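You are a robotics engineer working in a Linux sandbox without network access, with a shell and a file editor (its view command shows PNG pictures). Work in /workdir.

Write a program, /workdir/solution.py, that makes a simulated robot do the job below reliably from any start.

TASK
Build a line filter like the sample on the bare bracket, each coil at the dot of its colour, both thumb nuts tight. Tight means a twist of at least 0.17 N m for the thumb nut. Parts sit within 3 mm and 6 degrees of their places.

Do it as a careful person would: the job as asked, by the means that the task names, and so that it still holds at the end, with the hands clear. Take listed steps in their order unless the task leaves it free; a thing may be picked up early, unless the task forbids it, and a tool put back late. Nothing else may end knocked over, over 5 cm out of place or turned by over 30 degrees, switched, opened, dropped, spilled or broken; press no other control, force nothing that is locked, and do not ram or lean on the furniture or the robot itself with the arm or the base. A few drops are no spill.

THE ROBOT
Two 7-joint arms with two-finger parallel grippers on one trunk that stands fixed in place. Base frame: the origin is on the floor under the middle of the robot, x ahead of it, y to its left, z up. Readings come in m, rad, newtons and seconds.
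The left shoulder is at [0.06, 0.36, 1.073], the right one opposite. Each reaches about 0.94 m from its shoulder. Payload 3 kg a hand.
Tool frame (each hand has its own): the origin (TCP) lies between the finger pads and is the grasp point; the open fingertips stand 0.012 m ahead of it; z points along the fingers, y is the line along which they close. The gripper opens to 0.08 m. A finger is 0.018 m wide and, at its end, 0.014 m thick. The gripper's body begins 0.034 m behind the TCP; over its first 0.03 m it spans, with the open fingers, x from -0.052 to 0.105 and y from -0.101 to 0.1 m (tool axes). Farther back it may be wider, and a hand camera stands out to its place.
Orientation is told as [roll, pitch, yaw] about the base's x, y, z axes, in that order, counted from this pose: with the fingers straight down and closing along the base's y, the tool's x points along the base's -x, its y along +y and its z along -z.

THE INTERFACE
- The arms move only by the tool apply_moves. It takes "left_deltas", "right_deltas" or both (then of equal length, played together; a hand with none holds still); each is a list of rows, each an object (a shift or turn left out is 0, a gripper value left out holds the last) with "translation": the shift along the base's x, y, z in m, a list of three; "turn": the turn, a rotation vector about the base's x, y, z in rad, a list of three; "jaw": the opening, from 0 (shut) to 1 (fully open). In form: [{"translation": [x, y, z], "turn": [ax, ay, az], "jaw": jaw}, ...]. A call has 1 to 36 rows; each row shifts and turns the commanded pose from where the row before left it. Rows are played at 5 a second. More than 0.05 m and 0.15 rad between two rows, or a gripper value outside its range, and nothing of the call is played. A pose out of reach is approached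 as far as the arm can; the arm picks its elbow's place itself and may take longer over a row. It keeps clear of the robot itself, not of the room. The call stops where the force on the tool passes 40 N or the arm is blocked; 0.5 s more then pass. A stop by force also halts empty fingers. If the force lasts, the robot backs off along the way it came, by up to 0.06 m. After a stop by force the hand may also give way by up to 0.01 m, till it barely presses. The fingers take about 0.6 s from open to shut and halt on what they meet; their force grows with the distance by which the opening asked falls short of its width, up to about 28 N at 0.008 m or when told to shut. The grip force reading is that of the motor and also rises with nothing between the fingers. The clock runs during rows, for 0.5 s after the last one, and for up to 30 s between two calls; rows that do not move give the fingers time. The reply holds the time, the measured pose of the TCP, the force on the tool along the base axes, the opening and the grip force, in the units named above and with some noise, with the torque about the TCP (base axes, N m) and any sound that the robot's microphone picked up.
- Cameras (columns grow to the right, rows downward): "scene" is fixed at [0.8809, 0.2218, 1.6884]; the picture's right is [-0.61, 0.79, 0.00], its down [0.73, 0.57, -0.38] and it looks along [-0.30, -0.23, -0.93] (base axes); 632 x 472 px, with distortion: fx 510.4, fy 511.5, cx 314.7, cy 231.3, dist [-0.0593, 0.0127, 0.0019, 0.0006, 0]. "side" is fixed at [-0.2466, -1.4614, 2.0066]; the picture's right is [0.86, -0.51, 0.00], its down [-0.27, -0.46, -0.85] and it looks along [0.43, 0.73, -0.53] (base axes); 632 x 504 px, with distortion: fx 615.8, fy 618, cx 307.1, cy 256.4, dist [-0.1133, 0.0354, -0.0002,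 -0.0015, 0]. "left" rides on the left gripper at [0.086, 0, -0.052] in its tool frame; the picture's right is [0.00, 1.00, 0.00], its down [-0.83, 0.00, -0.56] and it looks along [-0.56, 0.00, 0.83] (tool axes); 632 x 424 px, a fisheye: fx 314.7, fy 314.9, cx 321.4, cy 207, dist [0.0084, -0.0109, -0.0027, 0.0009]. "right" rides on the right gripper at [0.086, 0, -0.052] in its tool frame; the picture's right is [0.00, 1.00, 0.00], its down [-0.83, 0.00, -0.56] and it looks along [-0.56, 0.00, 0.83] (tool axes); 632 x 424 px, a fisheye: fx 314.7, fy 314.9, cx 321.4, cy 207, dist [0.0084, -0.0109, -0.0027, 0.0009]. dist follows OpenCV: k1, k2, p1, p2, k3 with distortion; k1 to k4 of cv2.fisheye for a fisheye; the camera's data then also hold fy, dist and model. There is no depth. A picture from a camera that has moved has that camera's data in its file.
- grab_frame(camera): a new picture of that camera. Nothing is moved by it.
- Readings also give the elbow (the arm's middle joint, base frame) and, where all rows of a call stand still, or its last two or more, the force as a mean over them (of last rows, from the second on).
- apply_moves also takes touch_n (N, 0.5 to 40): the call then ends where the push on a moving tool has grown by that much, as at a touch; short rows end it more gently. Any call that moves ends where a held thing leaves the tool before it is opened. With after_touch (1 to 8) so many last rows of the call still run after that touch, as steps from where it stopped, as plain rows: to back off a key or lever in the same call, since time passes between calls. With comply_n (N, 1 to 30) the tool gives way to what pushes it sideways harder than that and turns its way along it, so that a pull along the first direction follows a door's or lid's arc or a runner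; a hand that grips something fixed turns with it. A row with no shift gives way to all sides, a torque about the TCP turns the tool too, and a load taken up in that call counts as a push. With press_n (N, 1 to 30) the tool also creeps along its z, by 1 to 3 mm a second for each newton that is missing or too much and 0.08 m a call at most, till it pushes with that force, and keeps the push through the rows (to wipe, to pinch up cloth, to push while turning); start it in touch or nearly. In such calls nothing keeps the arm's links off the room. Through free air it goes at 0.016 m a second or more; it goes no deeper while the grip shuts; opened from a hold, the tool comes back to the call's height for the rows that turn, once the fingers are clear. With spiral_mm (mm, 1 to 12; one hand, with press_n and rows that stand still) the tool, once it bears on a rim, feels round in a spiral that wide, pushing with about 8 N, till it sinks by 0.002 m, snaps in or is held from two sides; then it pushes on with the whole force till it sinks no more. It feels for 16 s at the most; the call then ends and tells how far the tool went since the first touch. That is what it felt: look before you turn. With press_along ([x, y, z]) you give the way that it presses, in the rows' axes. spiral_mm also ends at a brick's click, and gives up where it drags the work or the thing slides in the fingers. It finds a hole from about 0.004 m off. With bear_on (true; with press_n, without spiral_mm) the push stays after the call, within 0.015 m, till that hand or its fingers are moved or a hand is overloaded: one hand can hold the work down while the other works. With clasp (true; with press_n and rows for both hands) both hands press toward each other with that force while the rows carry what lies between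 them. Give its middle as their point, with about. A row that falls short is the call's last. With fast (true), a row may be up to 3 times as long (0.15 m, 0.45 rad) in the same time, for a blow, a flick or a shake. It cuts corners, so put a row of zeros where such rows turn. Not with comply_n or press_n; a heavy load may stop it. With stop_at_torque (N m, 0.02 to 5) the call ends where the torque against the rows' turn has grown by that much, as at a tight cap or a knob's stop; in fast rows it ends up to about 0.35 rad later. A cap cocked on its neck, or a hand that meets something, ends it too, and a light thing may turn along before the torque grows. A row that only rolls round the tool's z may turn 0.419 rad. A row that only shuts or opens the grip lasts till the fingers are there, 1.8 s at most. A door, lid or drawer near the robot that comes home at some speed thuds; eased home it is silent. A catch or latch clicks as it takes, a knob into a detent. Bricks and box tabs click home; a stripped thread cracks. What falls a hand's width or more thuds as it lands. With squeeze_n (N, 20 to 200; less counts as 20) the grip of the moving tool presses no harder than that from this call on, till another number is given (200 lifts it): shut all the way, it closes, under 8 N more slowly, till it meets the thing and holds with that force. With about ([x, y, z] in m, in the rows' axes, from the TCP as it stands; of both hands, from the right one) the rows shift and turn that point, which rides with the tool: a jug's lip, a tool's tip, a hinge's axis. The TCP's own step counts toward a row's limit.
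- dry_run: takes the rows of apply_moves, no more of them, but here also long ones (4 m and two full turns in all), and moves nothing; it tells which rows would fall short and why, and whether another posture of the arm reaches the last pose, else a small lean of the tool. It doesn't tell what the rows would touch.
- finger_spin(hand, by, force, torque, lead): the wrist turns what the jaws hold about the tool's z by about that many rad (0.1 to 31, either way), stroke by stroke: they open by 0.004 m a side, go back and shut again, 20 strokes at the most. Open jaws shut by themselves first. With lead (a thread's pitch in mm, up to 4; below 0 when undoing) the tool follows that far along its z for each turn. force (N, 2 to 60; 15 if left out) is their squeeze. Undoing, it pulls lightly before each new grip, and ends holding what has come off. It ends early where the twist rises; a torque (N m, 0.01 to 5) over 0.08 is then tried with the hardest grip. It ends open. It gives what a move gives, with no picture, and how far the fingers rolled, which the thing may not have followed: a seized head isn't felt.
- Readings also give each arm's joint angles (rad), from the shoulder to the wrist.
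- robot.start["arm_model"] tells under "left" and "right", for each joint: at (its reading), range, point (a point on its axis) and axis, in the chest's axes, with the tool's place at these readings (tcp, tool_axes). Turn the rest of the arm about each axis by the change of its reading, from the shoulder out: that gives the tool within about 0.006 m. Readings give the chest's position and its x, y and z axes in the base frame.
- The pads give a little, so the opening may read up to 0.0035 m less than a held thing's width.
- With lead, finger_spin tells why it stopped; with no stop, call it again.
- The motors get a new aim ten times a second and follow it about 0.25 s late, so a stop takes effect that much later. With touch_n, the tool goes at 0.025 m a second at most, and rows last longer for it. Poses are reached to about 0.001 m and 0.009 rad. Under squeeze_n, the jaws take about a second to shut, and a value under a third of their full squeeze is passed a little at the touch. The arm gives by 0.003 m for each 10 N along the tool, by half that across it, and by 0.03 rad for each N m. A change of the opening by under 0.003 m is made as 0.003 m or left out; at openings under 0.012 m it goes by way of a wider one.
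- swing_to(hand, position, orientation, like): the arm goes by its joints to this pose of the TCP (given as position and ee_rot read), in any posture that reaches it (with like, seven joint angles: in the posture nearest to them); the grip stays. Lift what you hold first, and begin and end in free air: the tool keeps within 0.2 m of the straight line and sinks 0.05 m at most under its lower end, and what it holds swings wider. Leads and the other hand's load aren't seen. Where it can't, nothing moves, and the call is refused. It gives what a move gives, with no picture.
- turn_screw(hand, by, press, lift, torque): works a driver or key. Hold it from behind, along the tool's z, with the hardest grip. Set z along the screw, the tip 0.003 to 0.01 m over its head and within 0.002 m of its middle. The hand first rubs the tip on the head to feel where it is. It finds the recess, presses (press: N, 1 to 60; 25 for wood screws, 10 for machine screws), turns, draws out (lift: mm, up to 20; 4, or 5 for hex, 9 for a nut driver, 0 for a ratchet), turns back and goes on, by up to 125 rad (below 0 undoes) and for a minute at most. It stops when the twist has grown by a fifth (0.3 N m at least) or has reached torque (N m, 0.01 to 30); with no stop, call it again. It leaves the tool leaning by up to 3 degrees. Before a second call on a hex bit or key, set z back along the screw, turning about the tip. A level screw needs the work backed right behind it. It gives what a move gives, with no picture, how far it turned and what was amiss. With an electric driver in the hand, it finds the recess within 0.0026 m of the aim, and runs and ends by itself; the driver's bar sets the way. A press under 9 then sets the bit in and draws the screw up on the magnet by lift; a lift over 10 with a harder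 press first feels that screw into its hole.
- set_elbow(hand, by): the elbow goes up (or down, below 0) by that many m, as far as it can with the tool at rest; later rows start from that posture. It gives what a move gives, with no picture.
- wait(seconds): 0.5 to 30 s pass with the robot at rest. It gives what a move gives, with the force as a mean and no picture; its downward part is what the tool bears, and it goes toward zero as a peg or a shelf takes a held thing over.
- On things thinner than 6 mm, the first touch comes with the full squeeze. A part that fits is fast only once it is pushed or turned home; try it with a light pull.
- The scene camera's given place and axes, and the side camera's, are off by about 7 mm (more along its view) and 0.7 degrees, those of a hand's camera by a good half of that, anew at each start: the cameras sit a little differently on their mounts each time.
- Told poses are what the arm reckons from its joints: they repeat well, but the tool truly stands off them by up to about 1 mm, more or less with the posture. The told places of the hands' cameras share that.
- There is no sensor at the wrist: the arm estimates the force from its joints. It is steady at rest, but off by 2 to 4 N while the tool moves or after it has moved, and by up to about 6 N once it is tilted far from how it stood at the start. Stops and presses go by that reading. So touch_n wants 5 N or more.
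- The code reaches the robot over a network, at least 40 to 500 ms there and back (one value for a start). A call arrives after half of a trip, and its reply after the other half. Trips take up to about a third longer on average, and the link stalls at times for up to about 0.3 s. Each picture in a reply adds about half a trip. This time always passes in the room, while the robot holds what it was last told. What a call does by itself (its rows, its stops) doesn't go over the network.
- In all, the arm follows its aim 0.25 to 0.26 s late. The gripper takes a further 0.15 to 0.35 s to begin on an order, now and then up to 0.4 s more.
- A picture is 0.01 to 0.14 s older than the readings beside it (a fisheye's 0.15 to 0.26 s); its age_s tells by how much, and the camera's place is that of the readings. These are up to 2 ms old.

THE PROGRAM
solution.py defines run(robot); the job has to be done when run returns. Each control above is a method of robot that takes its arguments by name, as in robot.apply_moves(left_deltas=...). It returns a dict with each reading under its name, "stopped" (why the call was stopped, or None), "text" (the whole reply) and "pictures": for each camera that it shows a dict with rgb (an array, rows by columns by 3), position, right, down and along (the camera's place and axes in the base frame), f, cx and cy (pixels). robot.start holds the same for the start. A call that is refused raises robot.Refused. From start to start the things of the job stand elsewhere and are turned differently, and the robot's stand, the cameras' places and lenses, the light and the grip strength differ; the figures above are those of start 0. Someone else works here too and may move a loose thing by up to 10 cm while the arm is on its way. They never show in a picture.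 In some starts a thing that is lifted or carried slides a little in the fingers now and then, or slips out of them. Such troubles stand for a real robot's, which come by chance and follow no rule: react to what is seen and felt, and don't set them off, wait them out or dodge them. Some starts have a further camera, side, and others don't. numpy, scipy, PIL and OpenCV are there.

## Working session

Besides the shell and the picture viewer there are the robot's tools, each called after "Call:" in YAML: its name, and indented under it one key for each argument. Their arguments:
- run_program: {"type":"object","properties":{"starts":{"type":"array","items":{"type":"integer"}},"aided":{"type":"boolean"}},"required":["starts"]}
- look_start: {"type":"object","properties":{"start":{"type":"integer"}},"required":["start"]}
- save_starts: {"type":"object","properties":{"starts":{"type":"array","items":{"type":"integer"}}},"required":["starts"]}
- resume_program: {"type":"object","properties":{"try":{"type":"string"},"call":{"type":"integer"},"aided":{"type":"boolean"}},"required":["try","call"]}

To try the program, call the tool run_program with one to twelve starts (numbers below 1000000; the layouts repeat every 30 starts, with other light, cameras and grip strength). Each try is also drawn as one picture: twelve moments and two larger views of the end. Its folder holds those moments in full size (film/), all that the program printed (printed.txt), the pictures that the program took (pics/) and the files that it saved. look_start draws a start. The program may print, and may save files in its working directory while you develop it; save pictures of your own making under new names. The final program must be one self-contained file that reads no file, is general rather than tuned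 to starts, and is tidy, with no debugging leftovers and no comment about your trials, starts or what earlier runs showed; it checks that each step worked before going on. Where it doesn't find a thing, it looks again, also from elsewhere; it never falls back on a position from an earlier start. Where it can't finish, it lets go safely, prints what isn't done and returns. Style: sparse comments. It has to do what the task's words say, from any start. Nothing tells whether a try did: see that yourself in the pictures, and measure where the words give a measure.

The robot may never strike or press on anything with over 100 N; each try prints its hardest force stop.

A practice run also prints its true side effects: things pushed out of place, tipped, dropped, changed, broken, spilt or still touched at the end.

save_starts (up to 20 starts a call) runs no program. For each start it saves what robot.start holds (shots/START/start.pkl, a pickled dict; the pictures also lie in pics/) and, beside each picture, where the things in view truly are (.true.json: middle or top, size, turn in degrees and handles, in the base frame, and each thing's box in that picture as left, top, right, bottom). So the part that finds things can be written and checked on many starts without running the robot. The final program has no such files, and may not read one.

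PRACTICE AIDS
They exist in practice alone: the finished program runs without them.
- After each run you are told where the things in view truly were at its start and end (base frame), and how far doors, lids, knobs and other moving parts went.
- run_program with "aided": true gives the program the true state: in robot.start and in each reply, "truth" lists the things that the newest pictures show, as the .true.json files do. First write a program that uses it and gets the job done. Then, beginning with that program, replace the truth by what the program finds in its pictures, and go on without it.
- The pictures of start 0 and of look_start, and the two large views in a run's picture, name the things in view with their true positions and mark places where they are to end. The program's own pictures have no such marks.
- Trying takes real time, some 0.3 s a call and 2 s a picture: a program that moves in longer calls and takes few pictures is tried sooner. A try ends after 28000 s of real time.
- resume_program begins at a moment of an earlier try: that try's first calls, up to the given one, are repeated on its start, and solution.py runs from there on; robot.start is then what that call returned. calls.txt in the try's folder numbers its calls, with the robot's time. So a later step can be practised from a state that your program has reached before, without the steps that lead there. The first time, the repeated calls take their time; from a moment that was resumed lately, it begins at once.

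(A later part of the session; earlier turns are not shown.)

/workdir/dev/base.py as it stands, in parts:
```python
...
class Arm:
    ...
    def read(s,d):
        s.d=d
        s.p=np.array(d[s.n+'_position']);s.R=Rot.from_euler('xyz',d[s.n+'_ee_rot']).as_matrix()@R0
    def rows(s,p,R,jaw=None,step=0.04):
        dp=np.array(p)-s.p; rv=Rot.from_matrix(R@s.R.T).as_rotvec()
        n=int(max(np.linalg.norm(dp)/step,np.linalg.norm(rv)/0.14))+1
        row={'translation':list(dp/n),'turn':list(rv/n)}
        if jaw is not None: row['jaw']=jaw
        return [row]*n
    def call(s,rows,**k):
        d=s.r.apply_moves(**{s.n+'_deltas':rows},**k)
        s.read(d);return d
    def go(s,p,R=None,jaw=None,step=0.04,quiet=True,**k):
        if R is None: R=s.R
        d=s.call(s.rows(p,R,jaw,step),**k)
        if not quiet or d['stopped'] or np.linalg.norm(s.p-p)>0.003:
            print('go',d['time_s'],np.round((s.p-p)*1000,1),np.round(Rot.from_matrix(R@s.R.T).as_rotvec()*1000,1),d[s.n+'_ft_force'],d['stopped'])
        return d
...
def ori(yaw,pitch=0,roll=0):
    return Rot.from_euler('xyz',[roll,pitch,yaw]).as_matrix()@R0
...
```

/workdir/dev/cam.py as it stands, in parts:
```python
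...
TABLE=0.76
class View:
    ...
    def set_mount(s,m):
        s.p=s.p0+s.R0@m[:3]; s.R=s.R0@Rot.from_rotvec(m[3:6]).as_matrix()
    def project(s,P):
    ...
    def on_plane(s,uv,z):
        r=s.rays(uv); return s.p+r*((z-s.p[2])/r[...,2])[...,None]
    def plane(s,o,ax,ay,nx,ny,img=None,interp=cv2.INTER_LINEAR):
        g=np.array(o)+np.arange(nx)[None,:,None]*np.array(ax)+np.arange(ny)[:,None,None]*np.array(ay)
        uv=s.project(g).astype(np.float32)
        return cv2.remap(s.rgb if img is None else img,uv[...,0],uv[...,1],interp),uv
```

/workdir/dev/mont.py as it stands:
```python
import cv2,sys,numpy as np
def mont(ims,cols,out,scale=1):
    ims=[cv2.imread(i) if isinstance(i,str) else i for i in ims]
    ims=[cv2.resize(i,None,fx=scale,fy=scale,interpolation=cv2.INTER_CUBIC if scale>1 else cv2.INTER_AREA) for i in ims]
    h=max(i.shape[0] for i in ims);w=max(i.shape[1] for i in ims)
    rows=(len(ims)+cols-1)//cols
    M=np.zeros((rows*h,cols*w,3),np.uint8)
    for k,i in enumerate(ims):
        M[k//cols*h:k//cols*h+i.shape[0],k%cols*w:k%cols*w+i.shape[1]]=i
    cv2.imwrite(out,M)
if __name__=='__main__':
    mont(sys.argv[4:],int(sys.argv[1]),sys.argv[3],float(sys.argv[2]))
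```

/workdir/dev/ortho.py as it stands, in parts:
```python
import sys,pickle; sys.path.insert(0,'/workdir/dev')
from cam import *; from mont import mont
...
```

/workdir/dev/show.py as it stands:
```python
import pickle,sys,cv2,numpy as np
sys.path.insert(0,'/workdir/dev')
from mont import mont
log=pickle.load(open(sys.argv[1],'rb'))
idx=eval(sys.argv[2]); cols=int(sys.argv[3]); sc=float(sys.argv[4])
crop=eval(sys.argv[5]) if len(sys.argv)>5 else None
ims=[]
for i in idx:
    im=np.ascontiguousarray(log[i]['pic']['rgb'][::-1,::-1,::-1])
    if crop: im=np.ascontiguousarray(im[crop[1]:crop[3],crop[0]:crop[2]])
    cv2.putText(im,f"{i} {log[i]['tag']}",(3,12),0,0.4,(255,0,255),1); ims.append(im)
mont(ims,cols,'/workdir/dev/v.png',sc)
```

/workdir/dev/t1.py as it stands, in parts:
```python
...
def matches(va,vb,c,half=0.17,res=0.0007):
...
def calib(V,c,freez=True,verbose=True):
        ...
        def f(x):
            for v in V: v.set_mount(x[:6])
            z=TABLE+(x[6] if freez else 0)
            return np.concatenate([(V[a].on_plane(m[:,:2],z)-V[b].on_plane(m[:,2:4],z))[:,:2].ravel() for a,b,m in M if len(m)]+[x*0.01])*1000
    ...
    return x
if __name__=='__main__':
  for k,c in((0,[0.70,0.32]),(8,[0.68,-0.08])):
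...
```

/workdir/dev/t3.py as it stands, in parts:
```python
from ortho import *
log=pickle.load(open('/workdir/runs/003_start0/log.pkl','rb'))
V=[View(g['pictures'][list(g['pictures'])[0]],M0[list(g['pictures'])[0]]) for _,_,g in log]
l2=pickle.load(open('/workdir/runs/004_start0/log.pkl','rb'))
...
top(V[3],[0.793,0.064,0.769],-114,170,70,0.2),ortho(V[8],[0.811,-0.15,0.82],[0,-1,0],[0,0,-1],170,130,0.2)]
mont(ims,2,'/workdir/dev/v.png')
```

```bash
cd /workdir
cat > dev/geo.py <<'E'
import numpy as np, cv2
from scipy.spatial.transform import Rotation as Rot
from scipy.optimize import least_squares
from cam import *
def pose(p=(0,0,0),rv=(0,0,0)):
    T=np.eye(4);T[:3,:3]=Rot.from_rotvec(rv).as_matrix();T[:3,3]=p;return T
def flat(x,y,z,yaw): return pose((x,y,z),(0,0,yaw))
def apply(T,P): return np.asarray(P)@T[:3,:3].T+T[:3,3]
inv=np.linalg.inv
def rect(w,d,x=0,y=0): return np.array([[x-w/2,y-d/2],[x+w/2,y-d/2],[x+w/2,y+d/2],[x-w/2,y+d/2]])
def ring(r,x=0,y=0,n=24,a0=0):
    a=a0+np.arange(n)*2*np.pi/n;return np.stack([x+r*np.cos(a),y+r*np.sin(a)],1)
class Shape:
    def __init__(s): s.solids=[];s.P=[];s.T=[];s.tag=[];s.rounds=[]
    def line(s,a,b,tag,n=None):
        a,b=np.array(a,float),np.array(b,float);L=np.linalg.norm(b-a)
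        n=n or max(1,round(L/2.5))
        for t in (np.arange(n)+.5)/n: s.P.append((a+t*(b-a))/1e3);s.T.append((b-a)/L);s.tag.append(tag)
    def loop(s,poly,z,tag,n=None):
        for k,(a,b) in enumerate(zip(poly,np.roll(poly,-1,0))): s.line([*a,z],[*b,z],tag,n and n[k%len(n)])
    def circle(s,r,x,y,z,tag,n=24):
        for a in np.arange(n)*2*np.pi/n: s.P.append(np.array([x+r*np.cos(a),y+r*np.sin(a),z])/1e3);s.T.append([-np.sin(a),np.cos(a),0]);s.tag.append(tag)
    def solid(s,poly,z0,z1):
        e=np.roll(poly,-1,0)-poly;n=np.stack([e[:,1],-e[:,0],0*e[:,0]],1);n/=np.linalg.norm(n,axis=1)[:,None]
        s.solids.append((np.vstack([n,[0,0,1],[0,0,-1]]),np.r_[(n[:,:2]*poly).sum(1),z1,-z0]/1e3))
    def prism(s,poly,z0,z1,tag,n=(8,8),nz=4,bottom=True):
        s.solid(poly,z0,z1);s.loop(poly,z1,tag+'.top',n)
        if bottom: s.loop(poly,z0,tag+'.bot',n)
        if nz:
            for p in poly: s.line([*p,z0],[*p,z1],tag+'.side',nz)
    def cyl(s,r,x,y,z0,z1,tag,bottom=True):
        s.solid(ring(r,x,y),z0,z1);s.circle(r,x,y,z1,tag+'.top')
        if bottom: s.circle(r,x,y,z0,tag+'.bot')
        s.rounds.append((r/1e3,x/1e3,y/1e3,z0/1e3,z1/1e3,tag+'.side'))
    def edges(s,eye):
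        P,T,g=list(s.P),list(s.T),list(s.tag)
        for r,x,y,z0,z1,tag in s.rounds:
            d=eye[:2]-(x,y);a=np.arctan2(d[1],d[0]);b=np.arccos(min(r/np.hypot(*d),1))
            for t in(a-b,a+b):
                for z in z0+(z1-z0)*np.array([.2,.4,.6,.8]): P.append([x+r*np.cos(t),y+r*np.sin(t),z]);T.append([0,0,1]);g.append(tag)
        return np.array(P),np.array(T,float),np.array(g)
    def hides(s,P,eye,grow=-0.00008):
        hid=np.zeros(len(P),bool);D=eye-P
        for n,c in s.solids:
            a=P@n.T-c-grow;b=D@n.T;t=-a/np.where(abs(b)<1e-12,1e-12,b)
            hid|=np.where(b<-1e-12,t,0).max(1).clip(0)<np.where(b>=-1e-12,t,1).min(1).clip(None,1)
        return hid
def fingers(gap):
    s=Shape();g=gap*500
    for k in(-1,1):
        s.solid(rect(19,15,0,k*(g+7.5)),-8,12.5);s.solid(rect(22,27,0,k*(g+13.5)),-37,-8)
    s.solid(rect(50,204),-90,-36)
    return s
NOM=np.eye(4);NOM[:3,:3]=Rot.from_euler('ZYX',[np.pi/2,0,-0.5967]).as_matrix();NOM[:3,3]=[0.0863,-0.0001,-0.052]
def toolpose(v):
    C=np.eye(4);C[:3,:3]=v.R0;C[:3,3]=v.p0;return C@inv(NOM)
def visible(v,sh,T,others=()):
    P,D,g=sh.edges(apply(inv(T),v.p));ok=~sh.hides(P,apply(inv(T),v.p));W=apply(T,P)
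    for o,To in others: ok&=~o.hides(apply(inv(To),W),apply(inv(To),v.p),0.0003)
    uv=v.project(W);h,w=v.rgb.shape[:2]
    ok&=(uv[:,0]>4)&(uv[:,0]<w-5)&(uv[:,1]>4)&(uv[:,1]<h-5)&(np.linalg.norm(uv-v.c,axis=1)<325)
    t=v.project(W+1e-4*D@T[:3,:3].T)-uv;L=np.linalg.norm(t,axis=1);t/=L[:,None]+1e-12
    return ok,uv,t,g
def profiles(v,uv,t,reach,step=0.5):
    n=np.stack([-t[:,1],t[:,0]],1);o=np.arange(-reach-1,reach+1.01,step)
    if not hasattr(v,'img'): v.img=cv2.GaussianBlur(v.rgb.astype(np.float32),(0,0),0.6)
    acc=0
    for k in(-1.5,-.5,.5,1.5):
        q=(uv[:,None]+k*t[:,None]+o[None,:,None]*n[:,None]).astype(np.float32)
        acc=acc+cv2.remap(v.img,q[...,0],q[...,1],cv2.INTER_CUBIC,borderMode=cv2.BORDER_REPLICATE)/4
    G=np.linalg.norm(acc[:,2:]-acc[:,:-2],axis=2)/(2*step)
    return n,o[1:-1],G
def peaks(o,G,sig,floor=4):
    pk=(G[:,1:-1]>=G[:,2:])&(G[:,1:-1]>G[:,:-2])&(G[:,1:-1]>floor)
    sc=pk*np.sqrt(G[:,1:-1])*np.exp(-.5*(o[1:-1]/sig)**2);k=sc.argmax(1)+1;i=np.arange(len(G))
    a,b,c=G[i,k-1],G[i,k],G[i,k+1]
    return o[k]+(o[1]-o[0])*np.clip((a-c)/(2*(a+c-2*b)-1e-9),-1,1),np.where(sc.max(1)>0,b,0)
def draw(v,items,others=(),zoom=3,pad=15):
    pts=[]
    for sh,T in items:
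        ok,uv,t,g=visible(v,sh,T,others);pts.append(uv[ok])
    pts=np.vstack(pts)
    if not len(pts): return np.zeros((10,10,3),np.uint8)
    a=np.maximum(pts.min(0)-pad,0).astype(int);b=(pts.max(0)+pad).astype(int)
    im=cv2.resize(np.ascontiguousarray(v.rgb[a[1]:b[1],a[0]:b[0],::-1]),None,fx=zoom,fy=zoom,interpolation=cv2.INTER_CUBIC)
    for p in pts: cv2.circle(im,tuple(np.round(((p-a+.5)*zoom-.5)*16).astype(int)),14,(255,255,0),-1,cv2.LINE_AA,4)
    return im
E
cat > dev/dims.py <<'E'
import sys,pickle; sys.path.insert(0,'/workdir/dev')
from geo import *; from mont import mont; from ortho import M0
def bracket(d):
    s=Shape();s.prism(rect(d['L'],d['W']),0,d['hb'],'board',(20,12),2)
    s.prism(rect(d['pl'],d['pw']),d['hb'],d['hp'],'plate',(16,6),0,False)
    il,iw,ol,ow,hr=d['il'],d['iw'],d['ol'],d['ow'],d['hr']
    for k in(-1,1):
        s.solid(rect(ol,(ow-iw)/2,0,k*(ow+iw)/4),d['hp'],hr);s.solid(rect((ol-il)/2,ow,k*(ol+il)/4,0),d['hp'],hr)
        s.prism(ring(d['rh'],k*d['xs'],0,6),d['hp'],d['hh'],'pillar',(2,),12,False)
        s.cyl(d['rs'],k*d['xs'],0,d['hh'],d['hs'],'stud',False)
        s.circle(d['rd'],k*d['xd'],d['yd'],d['hb']+.2,'dot')
    s.loop(rect(il,iw),hr,'rim.in',(10,5));s.loop(rect(ol,ow),hr,'rim.out',(10,5));s.loop(rect(il,iw),d['hp'],'rim.floor',(10,5))
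    return s
def core(d):
    s=Shape();L,W,H,hb,lw=d['L'],d['W'],d['H'],d['hb'],d['lw']
    s.solid(rect(L,W),0,hb);s.loop(rect(L,W),0,'bot',(16,6));s.loop(rect(L-2*lw,W),hb,'base',(10,6))
    for k in(-1,1):
        p=rect(lw,W,k*(L-lw)/2);s.solid(p,0,H);s.loop(p,H,'top',(5,7))
        for j in(-1,1): s.line([k*L/2,j*W/2,0],[k*L/2,j*W/2,H],'out',14);s.line([k*(L/2-lw),j*W/2,hb],[k*(L/2-lw),j*W/2,H],'in',10)
    return s
def yoke(d):
    s=Shape();s.prism(rect(d['L'],d['W']),0,d['H'],'y',(20,8));return s
def strap(d):
    s=Shape();s.prism(rect(d['L'],d['W']),d['h0'],d['H'],'plate',(24,8),0)
    for k in(-1,1):
        s.circle(d['r'],k*d['x'],0,d['H'],'hole');s.solid(rect(d['ll'],2,0,k*(d['W']/2-1)),0,d['h0'])
        s.line([-d['ll']/2,k*d['W']/2,0],[d['ll']/2,k*d['W']/2,0],'lip',14)
        for j in(-1,1): s.line([j*d['ll']/2,k*d['W']/2,0],[j*d['ll']/2,k*d['W']/2,d['h0']],'lipend',2)
    return s
def coil(d):
    s=Shape();s.prism(rect(d['L'],d['W']),d['H']-d['t'],d['H'],'top',(8,10),0);s.prism(rect(d['L'],d['W']),0,d['t'],'foot',(8,10),0)
    s.solid(rect(d['wl'],d['ww']),0,d['H']);s.loop(rect(d['bl'],d['bw']),d['H'],'bore',(6,8))
    for z in(d['z0'],d['z1']): s.loop(rect(d['wl'],d['ww']),z,'tape',(6,8))
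    return s
def nut(d):
    s=Shape();s.cyl(d['r'],0,0,d['h0'],d['H'],'head');s.circle(d['rb'],0,0,d['H'],'hole');return s
D=dict(bracket=dict(L=150,W=84,hb=13,pl=124,pw=32,hp=16,il=66,iw=26,ol=70,ow=30,hr=21,rh=5,xs=51.5,hh=84,rs=3,hs=99,rd=6,xd=24,yd=-32.5),
core=dict(L=62,W=22,H=56,hb=14,lw=14),yoke=dict(L=62,W=22,H=14),strap=dict(L=122,W=29,H=9,h0=6,r=3.4,x=51.5,ll=72),
coil=dict(L=32,W=40,H=40,t=2,wl=30,ww=38,bl=17,bw=25,z0=7,z1=33),nut=dict(r=12,h0=4,H=13,rb=2.6))
def views0():
    V=[]
    for _,r,g in pickle.load(open('/workdir/runs/003_start0/log.pkl','rb')):
        h=list(g['pictures'])[0];V.append(View(g['pictures'][h],M0[h]))
    for f in('004','005'):
        V+=[View(e['pic'],M0[e['hand']]) for e in pickle.load(open(f'/workdir/runs/{f}_start0/log.pkl','rb')) if e['tag']=='cal']
    return V
def fitdims(fn,d,x0,V,maxd=0.33,sig=(3,2,1.5,1.2,1)):
    keys=list(d);x=np.r_[np.array(x0[:2])*1e3,x0[2],[d[k] for k in keys]].astype(float);xi=x.copy()
    mk=lambda x:(fn(dict(zip(keys,x[3:]))),flat(x[0]/1e3,x[1]/1e3,0.76,np.radians(x[2])))
    V=[v for v in V if np.linalg.norm(v.p-[*x0[:2],.78])<maxd];F=fingers(0.08)
    for sg in sig:
        A=[];B=[];Wt=[];G=[];base=mk(x);var=[mk(x+0.01*e) for e in np.eye(len(x))]
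        for v in V:
            ok,uv,t,g=visible(v,*base,[(F,toolpose(v))])
            if ok.sum()<10: continue
            n,o,Gr=profiles(v,uv[ok],t[ok],4);off,st=peaks(o,Gr,sg)
            J=np.stack([((v.project(apply(T,sh.edges(apply(inv(T),v.p))[0]))[ok]-uv[ok])*n).sum(1)/0.01 for sh,T in var],1)
            A.append(J);B.append(off);Wt.append(np.minimum(st/20,1));G.append(g[ok])
        A=np.vstack(A);B=np.hstack(B);Wt=np.hstack(Wt);G=np.hstack(G);dx=np.zeros(len(x))
        for _ in range(10):
            w=Wt/(1+((B-A@dx)/(0.4*sg))**2)**2;dx=np.linalg.solve(A.T@(A*w[:,None])+0.3*np.eye(len(x)),A.T@(w*B))
        x+=dx
    print(fn.__name__,len(V),np.round(x[:3],2),{k:round(float(a),2) for k,a in zip(keys,x[3:])},'res',np.median(abs(B[Wt>.5])).round(2))
    return mk(x)
if __name__=='__main__':
    V=views0();ims=[]
    for fn,x0,k,z in((bracket,(.668,.128,106),1,2),(core,(.703,-.052,-56),8,3),(yoke,(.796,.231,10),4,2),(strap,(.793,.064,-114),3,2),(coil,(.669,.342,13),5,2),(coil,(.629,-.015,44),1,3),(nut,(.638,-.168,0),7,4),(nut,(.627,-.082,0),7,4)):
        ims.append(draw(V[k],[fitdims(fn,D[fn.__name__],x0,V)],zoom=z))
    mont(ims,3,'/workdir/dev/v.png')
E
python3 dev/dims.py
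```

```text
bracket 25 [667.31 127.25 106.15] {'L': 147.39, 'W': 82.69, 'hb': 16.39, 'pl': 122.04, 'pw': 32.09, 'hp': 17.9, 'il': 64.81, 'iw': 26.94, 'ol': 68.06, 'ow': 26.87, 'hr': 21.04, 'rh': 5.3, 'xs': 51.62, 'hh': 84.65, 'rs': 1.72, 'hs': 99.26, 'rd': 5.73, 'xd': 23.3, 'yd': -31.84} res 0.58
core 22 [701.89 -51.04 -56.4 ] {'L': 62.35, 'W': 20.83, 'H': 57.18, 'hb': 15.14, 'lw': 14.1} res 0.41
yoke 17 [796.11 230.53  10.1 ] {'L': 61.72, 'W': 21.56, 'H': 16.09} res 0.43
strap 17 [ 791.72   63.6  -113.95] {'L': 121.84, 'W': 28.76, 'H': 11.58, 'h0': 9.04, 'r': 2.84, 'x': 50.71, 'll': 72.03} res 0.52
coil 22 [668.71 340.96  13.3 ] {'L': 32.26, 'W': 40.18, 'H': 41.51, 't': 1.13, 'wl': 30.7, 'ww': 35.7, 'bl': 14.72, 'bw': 22.64, 'z0': 9.08, 'z1': 33.71} res 0.32
coil 25 [628.14 -13.9   44.17] {'L': 32.27, 'W': 40.32, 'H': 40.96, 't': 0.95, 'wl': 32.29, 'ww': 40.57, 'bl': 14.32, 'bw': 22.5, 'z0': 3.27, 'z1': 40.26} res 0.37
nut 21 [ 636.65 -167.83    0.  ] {'r': 12.31, 'h0': 5.8, 'H': 13.92, 'rb': 2.18} res 0.27
nut 24 [626.06 -81.85   0.  ] {'r': 12.11, 'h0': 5.23, 'H': 13.86, 'rb': 2.25} res 0.29
```

View /workdir/dev/v.png

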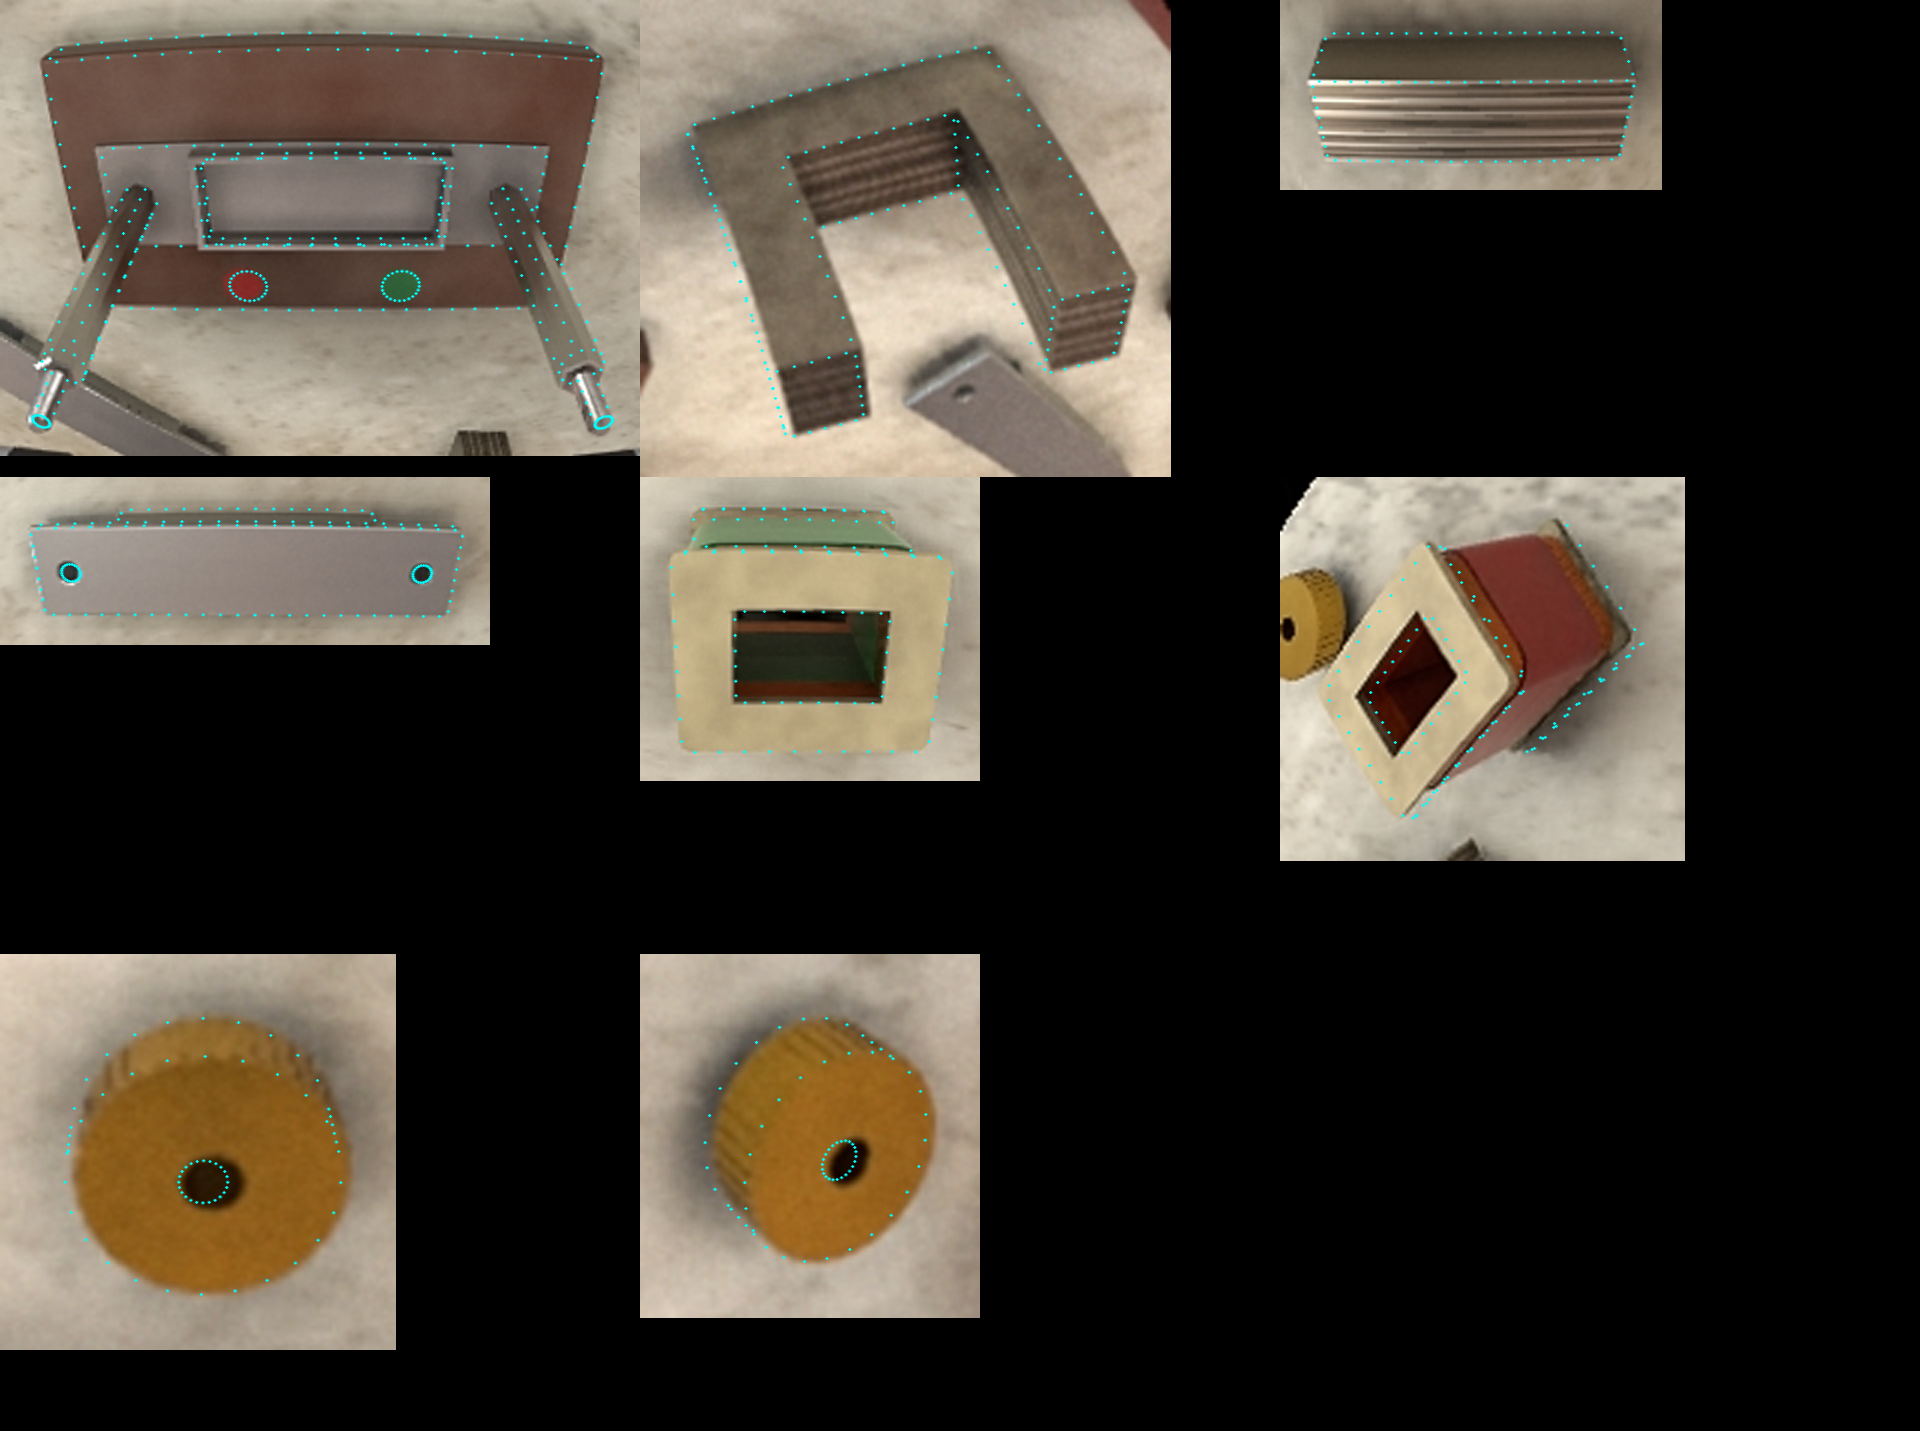

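```bash
cd /workdir
cat > dev/t4.py <<'E'
import sys; sys.path.insert(0,'/workdir/dev')
from t1 import calib,matches
from geo import *; from mont import mont
import pickle
np.set_printoptions(suppress=True,linewidth=150)
ims=[];out={}
for s in(0,2,7,10,13,22):
    log=pickle.load(open(f'/workdir/runs/005_start{s}/log.pkl','rb'))
    for h,c in(('left',[0.70,0.29]),('right',[0.70,-0.08])):
        E=[e for e in log if e['hand']==h];V=[View(e['pic']) for e in E]
        x2=calib([V[i] for i in(0,1,3,7)],c,True,False)
        x=calib(V,c,True,False);out[s,h]=x
        b=np.mean([toolpose(v)[:3,3]-e['read'][h+'_position'] for v,e in zip(V,E)],0)
        print(s,h,np.round(x*1000,2),np.round((x2-x)*1000,2),np.round(b*1000,2))
        acc=[]
        for v in V:
            T=toolpose(v);o=apply(T,[0.009,-0.062,-0.016])
            acc.append(v.plane(o,T[:3,1]*0.0002,T[:3,2]*0.0002,620,160,interp=cv2.INTER_CUBIC)[0])
        im=np.median(acc,0).astype(np.uint8)[...,::-1].copy()
        im=np.hstack([im[:,:140],im[:,-140:]])
        im=(255*(im/255.)**0.6).astype(np.uint8)
        for yy in range(10,160,25):
            for xx in range(10,280,20): im[yy,xx]=(255,255,0)
        ims.append(im)
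pickle.dump(out,open('/workdir/dev/mounts.pkl','wb'))
mont(ims,3,'/workdir/dev/v.png',1.5)
E
python3 dev/t4.py | grep -v "^left\|^right"
```

```text
0 left [ 0.58 -2.62  6.01 -3.25 -4.18 -2.9   0.94] [ 0.57  0.38  0.78  1.2  -1.7   2.23 -0.1 ] [-0.51 -0.35  0.34]
0 right [-2.48  4.59  7.7   4.71  4.66  0.93  0.6 ] [ 0.25  0.14  1.37  0.71 -0.79 -0.15 -0.01] [-1.06 -0.07  0.81]
2 left [ 3.37 -1.62 -6.39 -3.91 10.85  5.02  0.95] [ 1.4  -0.61 -7.27 -2.18 -3.68  2.69 -0.03] [0.45 0.06 0.39]
2 right [ 1.69 -0.53 -5.66 -0.57  5.34  8.13  0.57] [ 0.87 -0.15  3.84 -0.22 -2.77  4.83 -0.08] [ 0.88 -0.62  0.74]
7 left [ -2.56  -2.76  -7.68 -18.34   0.7   10.87   0.92] [ 0.1   0.83 -2.96  2.32 -0.2  -0.03 -0.23] [0.02 0.53 0.32]
7 right [-0.65 -4.42 -2.6  -2.51  1.93 -3.19  0.77] [ 0.77 -1.3  -5.39 -4.03 -2.22 -3.11  0.12] [0.5  0.88 0.67]
10 left [-6.74 -2.36  4.58 -6.28  7.23  8.29  1.68] [  5.61   1.25  -2.39   3.23 -14.37   7.01  -1.01] [0.39 0.17 0.41]
10 right [-2.44 -1.14 -0.74 -0.29 -1.89 -8.51  0.44] [ 1.51  0.1   3.72  0.67 -4.55  2.87  0.06] [ 1.37 -0.03  1.2 ]
13 left [-0.53 -2.95 -9.06 -2.13  0.9  -2.43 -0.21] [ 1.21  0.12 -1.04  0.26 -3.4  -0.91 -0.06] [ 0.11 -0.53  0.46]
13 right [ 1.25 -2.04 -3.22 -5.86  4.95  1.58  0.61] [ 1.09 -0.93 -1.04 -2.95 -3.08 -1.53  0.13] [-0.55 -1.35  0.97]
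22 left [ 2.1   2.73 -1.9   1.02  4.64  2.11  0.91] [-0.12  0.52  7.03  2.18 -0.12  1.06 -0.04] [-0.59  0.33  0.36]
22 right [1.92 4.46 5.88 6.58 4.76 1.05 1.67] [-0.12  0.24  3.17  1.18  0.42 -0.5   0.12] [-1.28  1.17  1.42]
```

View /workdir/dev/v.png

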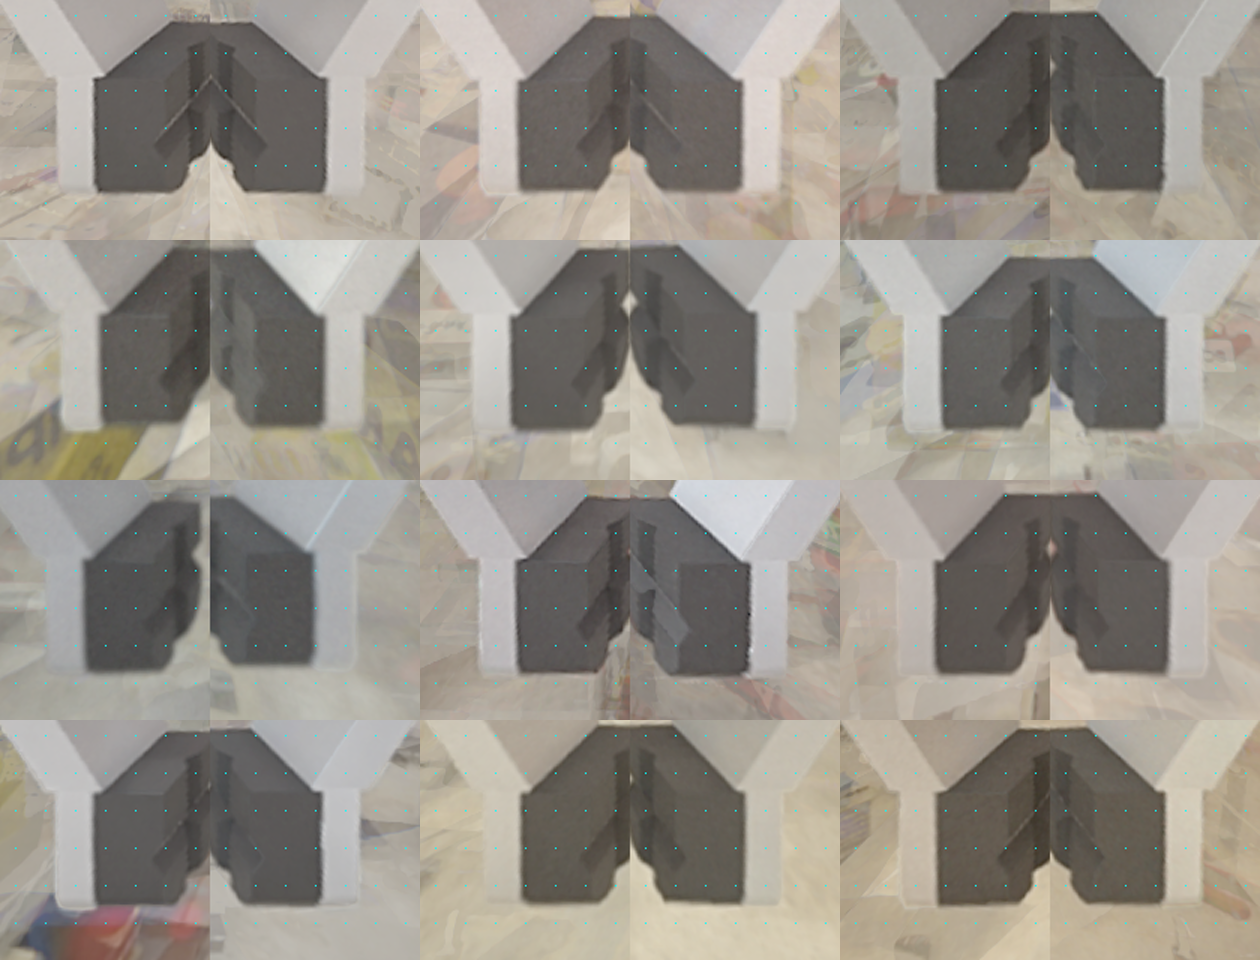

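```bash
cd /workdir; cat > dev/t5.py <<'E'
import sys; sys.path.insert(0,'/workdir/dev')
from t1 import matches
from geo import *; from mont import mont
import pickle,copy,os
np.set_printoptions(suppress=True,linewidth=170)
def pads(q,gap=0.08):
    w,yo,zt,zb,yi=q;s=Shape();g=gap*500
    for k in(-1,1):
        s.line([w,k*(g+yo),zt+2],[w,k*(g+yo),zb-2],'a',10)
        s.line([w-2,k*(g+yo),zt],[-w+2,k*(g+yo),zt],'b',10)
        s.line([-w,k*(g+yo-1.5),zt],[-w,k*(g+yi),zt],'c',5)
        s.line([w,k*(g+yo-1.5),zb],[w,k*(g+yi),zb],'d',5)
    return s
mounts=pickle.load(open('/workdir/dev/mounts.pkl','rb'))
data=[]
for s in(0,2,7,10,13,22):
    log=pickle.load(open(f'/workdir/runs/005_start{s}/log.pkl','rb'))
    for h,c in(('left',[0.70,0.29]),('right',[0.70,-0.08])):
        V=[View(e['pic'],mounts[s,h]) for e in log if e['hand']==h]
        M=[(a,b,matches(V[a],V[b],c)[::3]) for a in range(8) for b in range(a+1,8)]
        m=copy.copy(V[0]);m.rgb=np.median([v.rgb for v in V],0).astype(np.uint8)
        data.append([s,h,V,[x for x in M if len(x[2])>3],m,mounts[s,h].copy()])
q=np.array([9,9.3,-5.6,9.5,3.5])
def tex(V,M,x,sub=None):
    for v in V: v.set_mount(x[:6])
    z=TABLE+x[6]
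    return np.concatenate([(V[a].on_plane(m[:,:2],z)-V[b].on_plane(m[:,2:4],z))[:,:2].ravel()*np.sqrt(2/len(m)) for a,b,m in M if sub is None or (a in sub and b in sub)])*1000
def solve(d,q,sub=None):
    s,h,V,M,m,x=d;T=toolpose(m)
    for sg in(4,2,1):
        m.set_mount(x[:6]);sh=pads(q);P=apply(T,sh.P);uv=m.project(P);t=m.project(P+1e-4*np.array(sh.T)@T[:3,:3].T)-uv;t/=np.linalg.norm(t,axis=1)[:,None]
        n,o,G=profiles(m,uv,t,8);off,st=peaks(o,G,sg);obs=uv+n*off[:,None]
        def fin(x,q):
            m.set_mount(x[:6]);return ((m.project(apply(T,pads(q).P))-obs)*n).sum(1)*(st>6)
        x=least_squares(lambda x:np.r_[tex(V,M,x,sub),fin(x,q)*1.5,x*50],x,loss='cauchy',f_scale=0.5,x_scale=1e-3).x
    return x,fin,np.array(sh.tag)
for it in range(4):
    H=np.zeros((5,5));g=np.zeros(5)
    for d in data:
        x,fin,tag=solve(d,q);d[5]=x
        F=lambda y:np.r_[tex(d[2],d[3],y[:7]/1e3),fin(y[:7]/1e3,y[7:])*1.5]
        y=np.r_[x*1e3,q];r=F(y);J=np.stack([(F(y+.01*e)-r)/.01 for e in np.eye(12)],1);w=1/(1+(r/.5)**2)
        A=J.T@(J*w[:,None]);b=J.T@(w*r);K=A[7:,:7]@inv(A[:7,:7]);H+=A[7:,7:]-K@A[:7,7:];g+=b[7:]-K@b[:7]
        if it==3:
            e=fin(x,q);x2=solve(d,q,(0,1,3,7))[0];x3=solve(d,q,(0,3,7))[0]
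            print(d[0],d[1],np.round(x*1e3,1),np.round([np.median(e[tag==k]) for k in 'abcd'],2),np.round(np.median(abs(e)),2),np.round((x2-x)*1e3,1)[3:],np.round((x3-x)*1e3,1)[3:])
    q[:4]-=np.linalg.solve(H[:4,:4],g[:4]);print(q,np.sqrt(np.diag(inv(H[:4,:4]))))
pickle.dump({(d[0],d[1]):d[5] for d in data},open('/workdir/dev/mounts2.pkl','wb'))
ims=[]
for d in(data[0],data[7]):
    m=d[4];m.set_mount(d[5][:6]);m.rgb=(255*(m.rgb/255.)**.6).astype(np.uint8);sh=pads(q);sh.P=sh.P[:30];sh.T=sh.T[:30];sh.tag=sh.tag[:30]
    ims.append(draw(m,[(sh,toolpose(m))],zoom=6,pad=20))
mont(ims,2,'/workdir/dev/v.png')
E
python3 dev/t5.py | grep -v "^left\|^right"
```

```text
[ 9.38606002  9.08853279 -5.38074446  9.12558658  3.5       ] [0.07677123 0.08034243 0.16671644 0.18825602]
[ 9.57635797  9.01943156 -5.33446681  8.90560555  3.5       ] [0.04569412 0.07609524 0.16602841 0.17336359]
[ 9.64348568  8.98513153 -5.33030185  8.80096755  3.5       ] [0.04127246 0.07510123 0.165828   0.17156162]
0 left [ 0.7 -2.3  6.2 -2.1 -4.5 -2.4  0.9] [-0.02 -0.01 -0.06  0.12] 0.09 [ 0.1  0.   0.5 -0.1] [ 0.4  0.1  0.4 -0.6]
0 right [-2.5  4.6  6.8  4.3  4.8 -0.3  0.7] [ 0.02  0.06  0.29 -0.19] 0.1 [ 0.4 -0.1 -0.7 -0.1] [ 0.5 -0.2 -0.8 -0.6]
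2 left [ 3.5 -1.5 -6.8 -3.8 10.6  4.2  1. ] [-0.   -0.    0.03  0.05] 0.09 [ 0.2  0.4 -0.6 -0.1] [-0.7  0.7 -0.8  2. ]
2 right [ 1.4 -1.  -6.  -1.9  6.3  7.8  0.5] [-0.12 -0.16  0.04  0.14] 0.16 [-0.  -0.3  0.8  0. ] [ 0.5 -0.2  0.7 -1.3]
7 left [ -3.5  -2.2  -5.8 -16.3   3.6   9.3   0.9] [0.68 0.14 0.59 0.62] 0.22 [ 0.9  0.7 -5.5 -0.1] [ 0.1  1.1 -5.8  1.9]
7 right [-1.  -4.7 -3.1 -3.6  2.8 -2.7  0.5] [ 0.07  0.06 -0.03 -0.04] 0.07 [ 0.1  0.2 -0.3  0.3] [-0.2  1.  -0.6  1.4]
10 left [-5.2 -2.3  4.8 -6.1  2.6  1.8  1.4] [ 0.15  0.4  -0.    0.12] 0.21 [-0.5  1.5 -2.1 -0.2] [-3.7  2.2 -3.1  7.1]
10 right [-2.8 -0.4 -1.   2.1 -0.5 -7.5  0.5] [-0.01  0.06  0.02 -0.31] 0.1 [ 0.2  0.1 -0.2 -0.1] [ 0.9  0.3 -0.2 -1.2]
13 left [-1.  -2.2 -9.1 -0.1  2.2 -3.7 -0.2] [ 0.05  0.04  0.17 -0.07] 0.2 [ 0.2  0.6 -1.8 -0.2] [ 0.3  0.9 -1.9 -0.1]
13 right [ 1.8 -2.5 -2.9 -7.2  3.4  0.5  0.6] [ 0.02  0.02  0.22 -0.41] 0.11 [-0.2  0.4 -0.4  0.1] [-0.3  0.5 -0.5  0.7]
22 left [ 1.5  2.  -2.1 -1.1  6.5  1.2  0.8] [-0.01  0.02  0.08 -0.  ] 0.1 [-0.3 -0.2 -0.4  0.1] [ 0.2  0.1 -0.6 -1.7]
22 right [1.8 3.9 6.3 4.8 5.1 0.1 1.8] [-0.02  0.01  0.2   0.05] 0.06 [-0.2  0.2 -0.5  0.3] [-0.2  0.1 -0.5 -0.1]
[ 9.66831862  8.97447196 -5.33016713  8.7543013   3.5       ] [0.04091482 0.0749617  0.16581975 0.17136914]
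```

View /workdir/dev/v.png

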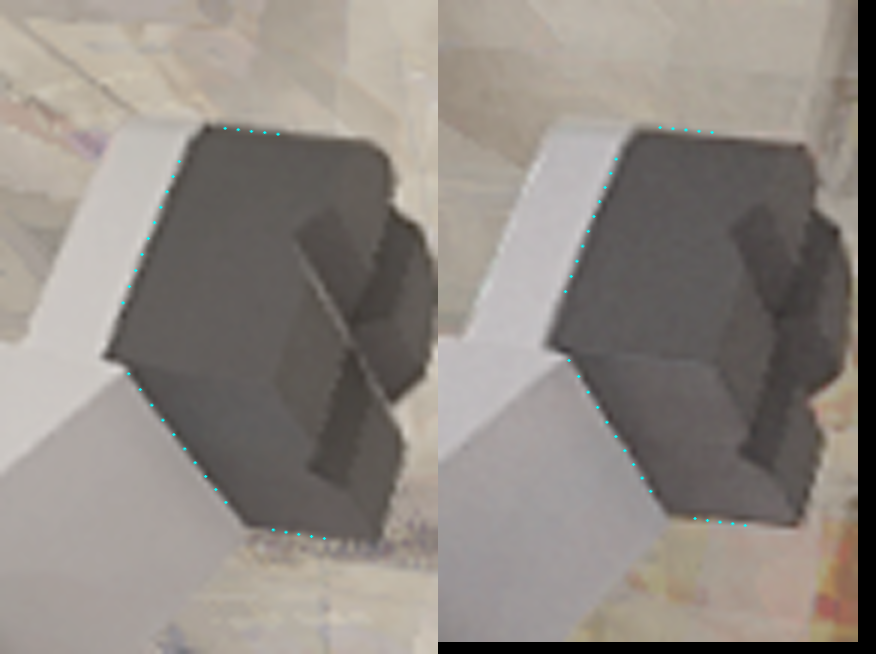

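```bash
cd /workdir; cat > dev/t6.py <<'E'
import sys; sys.path.insert(0,'/workdir/dev')
from t1 import matches
from geo import *
import pickle,copy,os
np.set_printoptions(suppress=True,linewidth=170)
mounts=pickle.load(open('/workdir/dev/mounts2.pkl','rb'))
for s in(0,7,10,13):
    log=pickle.load(open(f'/workdir/runs/005_start{s}/log.pkl','rb'))
    for h,c in(('left',[0.70,0.29]),('right',[0.70,-0.08])):
        V=[View(e['pic'],mounts[s,h]) for e in log if e['hand']==h]
        M=[(a,b,matches(V[a],V[b],c)[::2]) for a in range(8) for b in range(a+1,8)];M=[m for m in M if len(m[2])]
        f0,c0,k0=V[0].f.copy(),V[0].c.copy(),V[0].k.copy()
        def F(y,intr):
            x=y/1e3
            for i,v in enumerate(V):
                v.set_mount(x[:6]+x[11+6*i:17+6*i])
                v.f=f0*(1+x[7]*intr);v.c=c0+y[8:10]*intr;v.k=k0+np.array([x[10]*intr,0,0,0])
            z=TABLE+x[6]
            e=np.concatenate([(V[a].on_plane(m[:,:2],z)-V[b].on_plane(m[:,2:4],z))[:,:2].ravel() for a,b,m in M])*1000
            F.e=e;e=e/0.2;e=e/np.sqrt(1+e*e/4)**.9
            return np.r_[e,y[11:]/np.tile([.2,.2,.2,1,1,1],8),y[:11]/20]
        for intr in(0,1):
            r=least_squares(F,np.r_[mounts[s,h]*1e3,np.zeros(52)],args=(intr,),max_nfev=12);y=r.x;F(y,intr)
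            print(s,h,sum(len(m[2]) for m in M),np.round(y[:11 if intr else 7],1),round(r.cost),np.median(abs(F.e)).round(3),y[11:].reshape(8,6).std(0).round(2))
E
time python3 dev/t6.py | grep -v "^left\|^right"
```

```text
0 left 2785 [ 1.  -1.9  6.1 -1.6 -5.   0.1  1.5] 693 0.056 [0.18 0.14 0.15 1.16 0.8  0.37]
0 left 2785 [ 1.1 -1.9  5.6 -1.8 -5.4  0.3  1.7  3.  -0.1  0.  -1.2] 669 0.055 [0.17 0.17 0.11 1.19 0.68 0.37]
0 right 846 [-2.3  4.6  7.1  4.4  4.2  2.3  0.8] 505 0.101 [0.06 0.11 0.16 0.69 0.45 0.55]
0 right 846 [-2.2  4.5  6.4  4.2  5.6  2.9  1.   5.4  0.6 -0.  -1.1] 494 0.1 [0.06 0.12 0.19 0.59 0.56 0.6 ]
7 left 3539 [ -2.5  -1.   -6.7 -14.2   1.9   8.6   1.7] 1124 0.07 [0.29 0.33 0.35 1.6  1.48 0.83]
7 left 3539 [ -2.5  -1.1  -7.4 -14.3   1.4   8.7   2.1   4.4  -0.2   0.   -1.9] 1072 0.069 [0.29 0.4  0.32 1.68 1.11 0.81]
7 right 1379 [-0.7 -4.5 -1.6 -3.6  2.2  0.   0.7] 748 0.09 [0.18 0.29 0.2  1.02 0.85 0.63]
7 right 1379 [-0.8 -4.5 -2.1 -3.8  0.6 -0.2  0.9  4.3 -0.6  0.  -2.8] 731 0.087 [0.21 0.29 0.2  1.11 0.52 0.57]
10 left 2149 [-3.7 -1.3  5.7 -4.  -2.6  5.6  2.9] 1816 0.135 [0.42 0.29 0.36 1.16 1.05 1.86]
10 left 2149 [-3.8 -1.4  4.6 -4.4 -4.8  5.8  3.3  9.9 -0.9  0.  -0.6] 1774 0.129 [0.44 0.32 0.31 1.65 0.96 1.88]
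10 right 1258 [-2.4 -0.3 -0.2  1.5 -1.7 -4.6  1.2] 421 0.076 [0.17 0.12 0.14 1.05 0.47 0.63]
10 right 1258 [-2.5 -0.4 -0.5 -0.1 -1.7 -5.1  1.3  4.9 -0.1  0.4 -2.6] 406 0.073 [0.14 0.11 0.13 1.05 0.42 0.68]
13 left 1844 [-0.4 -1.9 -9.  -0.2  0.6 -1.   0.9] 562 0.062 [0.14 0.12 0.21 0.86 0.49 0.39]
13 left 1844 [-0.5 -2.  -9.6 -0.9 -0.3 -0.9  1.1  5.  -0.3  0.2 -0.7] 537 0.06 [0.12 0.15 0.22 0.94 0.36 0.39]
13 right 1429 [ 2.  -2.1 -3.3 -7.4  2.4  3.   1.3] 333 0.052 [0.12 0.09 0.18 0.71 0.64 0.51]
13 right 1429 [ 2.  -2.3 -3.7 -7.8  2.3  3.1  1.4  4.7 -0.  -0.  -2.1] 317 0.05 [0.12 0.09 0.19 0.74 0.58 0.5 ]
real	1m5.701s
user	1m18.147s
sys	0m4.575s
```

```bash
cd /workdir
cat > solution.py <<'E'
import sys; sys.path.insert(0,'/workdir/dev')
from base import *
np.set_printoptions(suppress=True,linewidth=170)
def run(robot):
    L=Arm(robot,'left',[])
    tgt=np.array([0.66,0.40,0.90]);Rt=ori(0.3)
    L.go(tgt,Rt)
    def rep(tag): print(tag,np.round((L.p-tgt)*1e3,1),np.round(Rot.from_matrix(L.R@Rt.T).as_rotvec()*1e3,0),L.d['left_ft_force'])
    rep('start')
    for d in([0,0,.01],[0,0,.01],[.01,0,0],[-.01,0,0],[0,.01,0],[0,-.01,0],[0,.003,0],[0,-.003,0]):
        d=np.array(d);L.call([{'translation':list(d)},{},{},{'translation':list(-d)},{}]);rep(d)
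    for k in range(4):
        L.call([{'translation':[0,0,-.004]}]);tgt[2]-=.004;rep('down')
    for k in range(5):
        L.call([{'translation':list(tgt-L.p),'turn':list(Rot.from_matrix(Rt@L.R.T).as_rotvec())},{}]);rep('corr')
    L.call([{'jaw':0}]);print(L.d['left_finger_gap'],L.d['left_gripper_force'],L.d['time_s'])
    L.go([0.66,0.43,0.785],Rt);L.read(robot.wait(seconds=0.5));print(L.p,L.d['left_ft_force'],L.d['time_s'])
    d=L.call([{'translation':[0,0,-.002]}]*10,touch_n=6);print(L.p,d['left_ft_force'],d['stopped'],d['time_s'])
    for k in range(5):
        d=L.call([{'translation':[0,0,.001]},{},{}]);print(L.p,d['left_ft_force'])
    L.go([0.66,0.43,0.778],Rt)
    d=L.call([{}]*8,press_n=6);print(L.p,d['left_ft_force'],d['stopped'],d['time_s'],[k for k in d if k not in robot.start]);print(d['text'][:200])
    for k in range(3):
        d=L.call([{'translation':[0,0,.001]},{},{}]);print(L.p,d['left_ft_force'])
    L.go([0.66,0.43,0.9],Rt)
E
```

```text
(no output)
```

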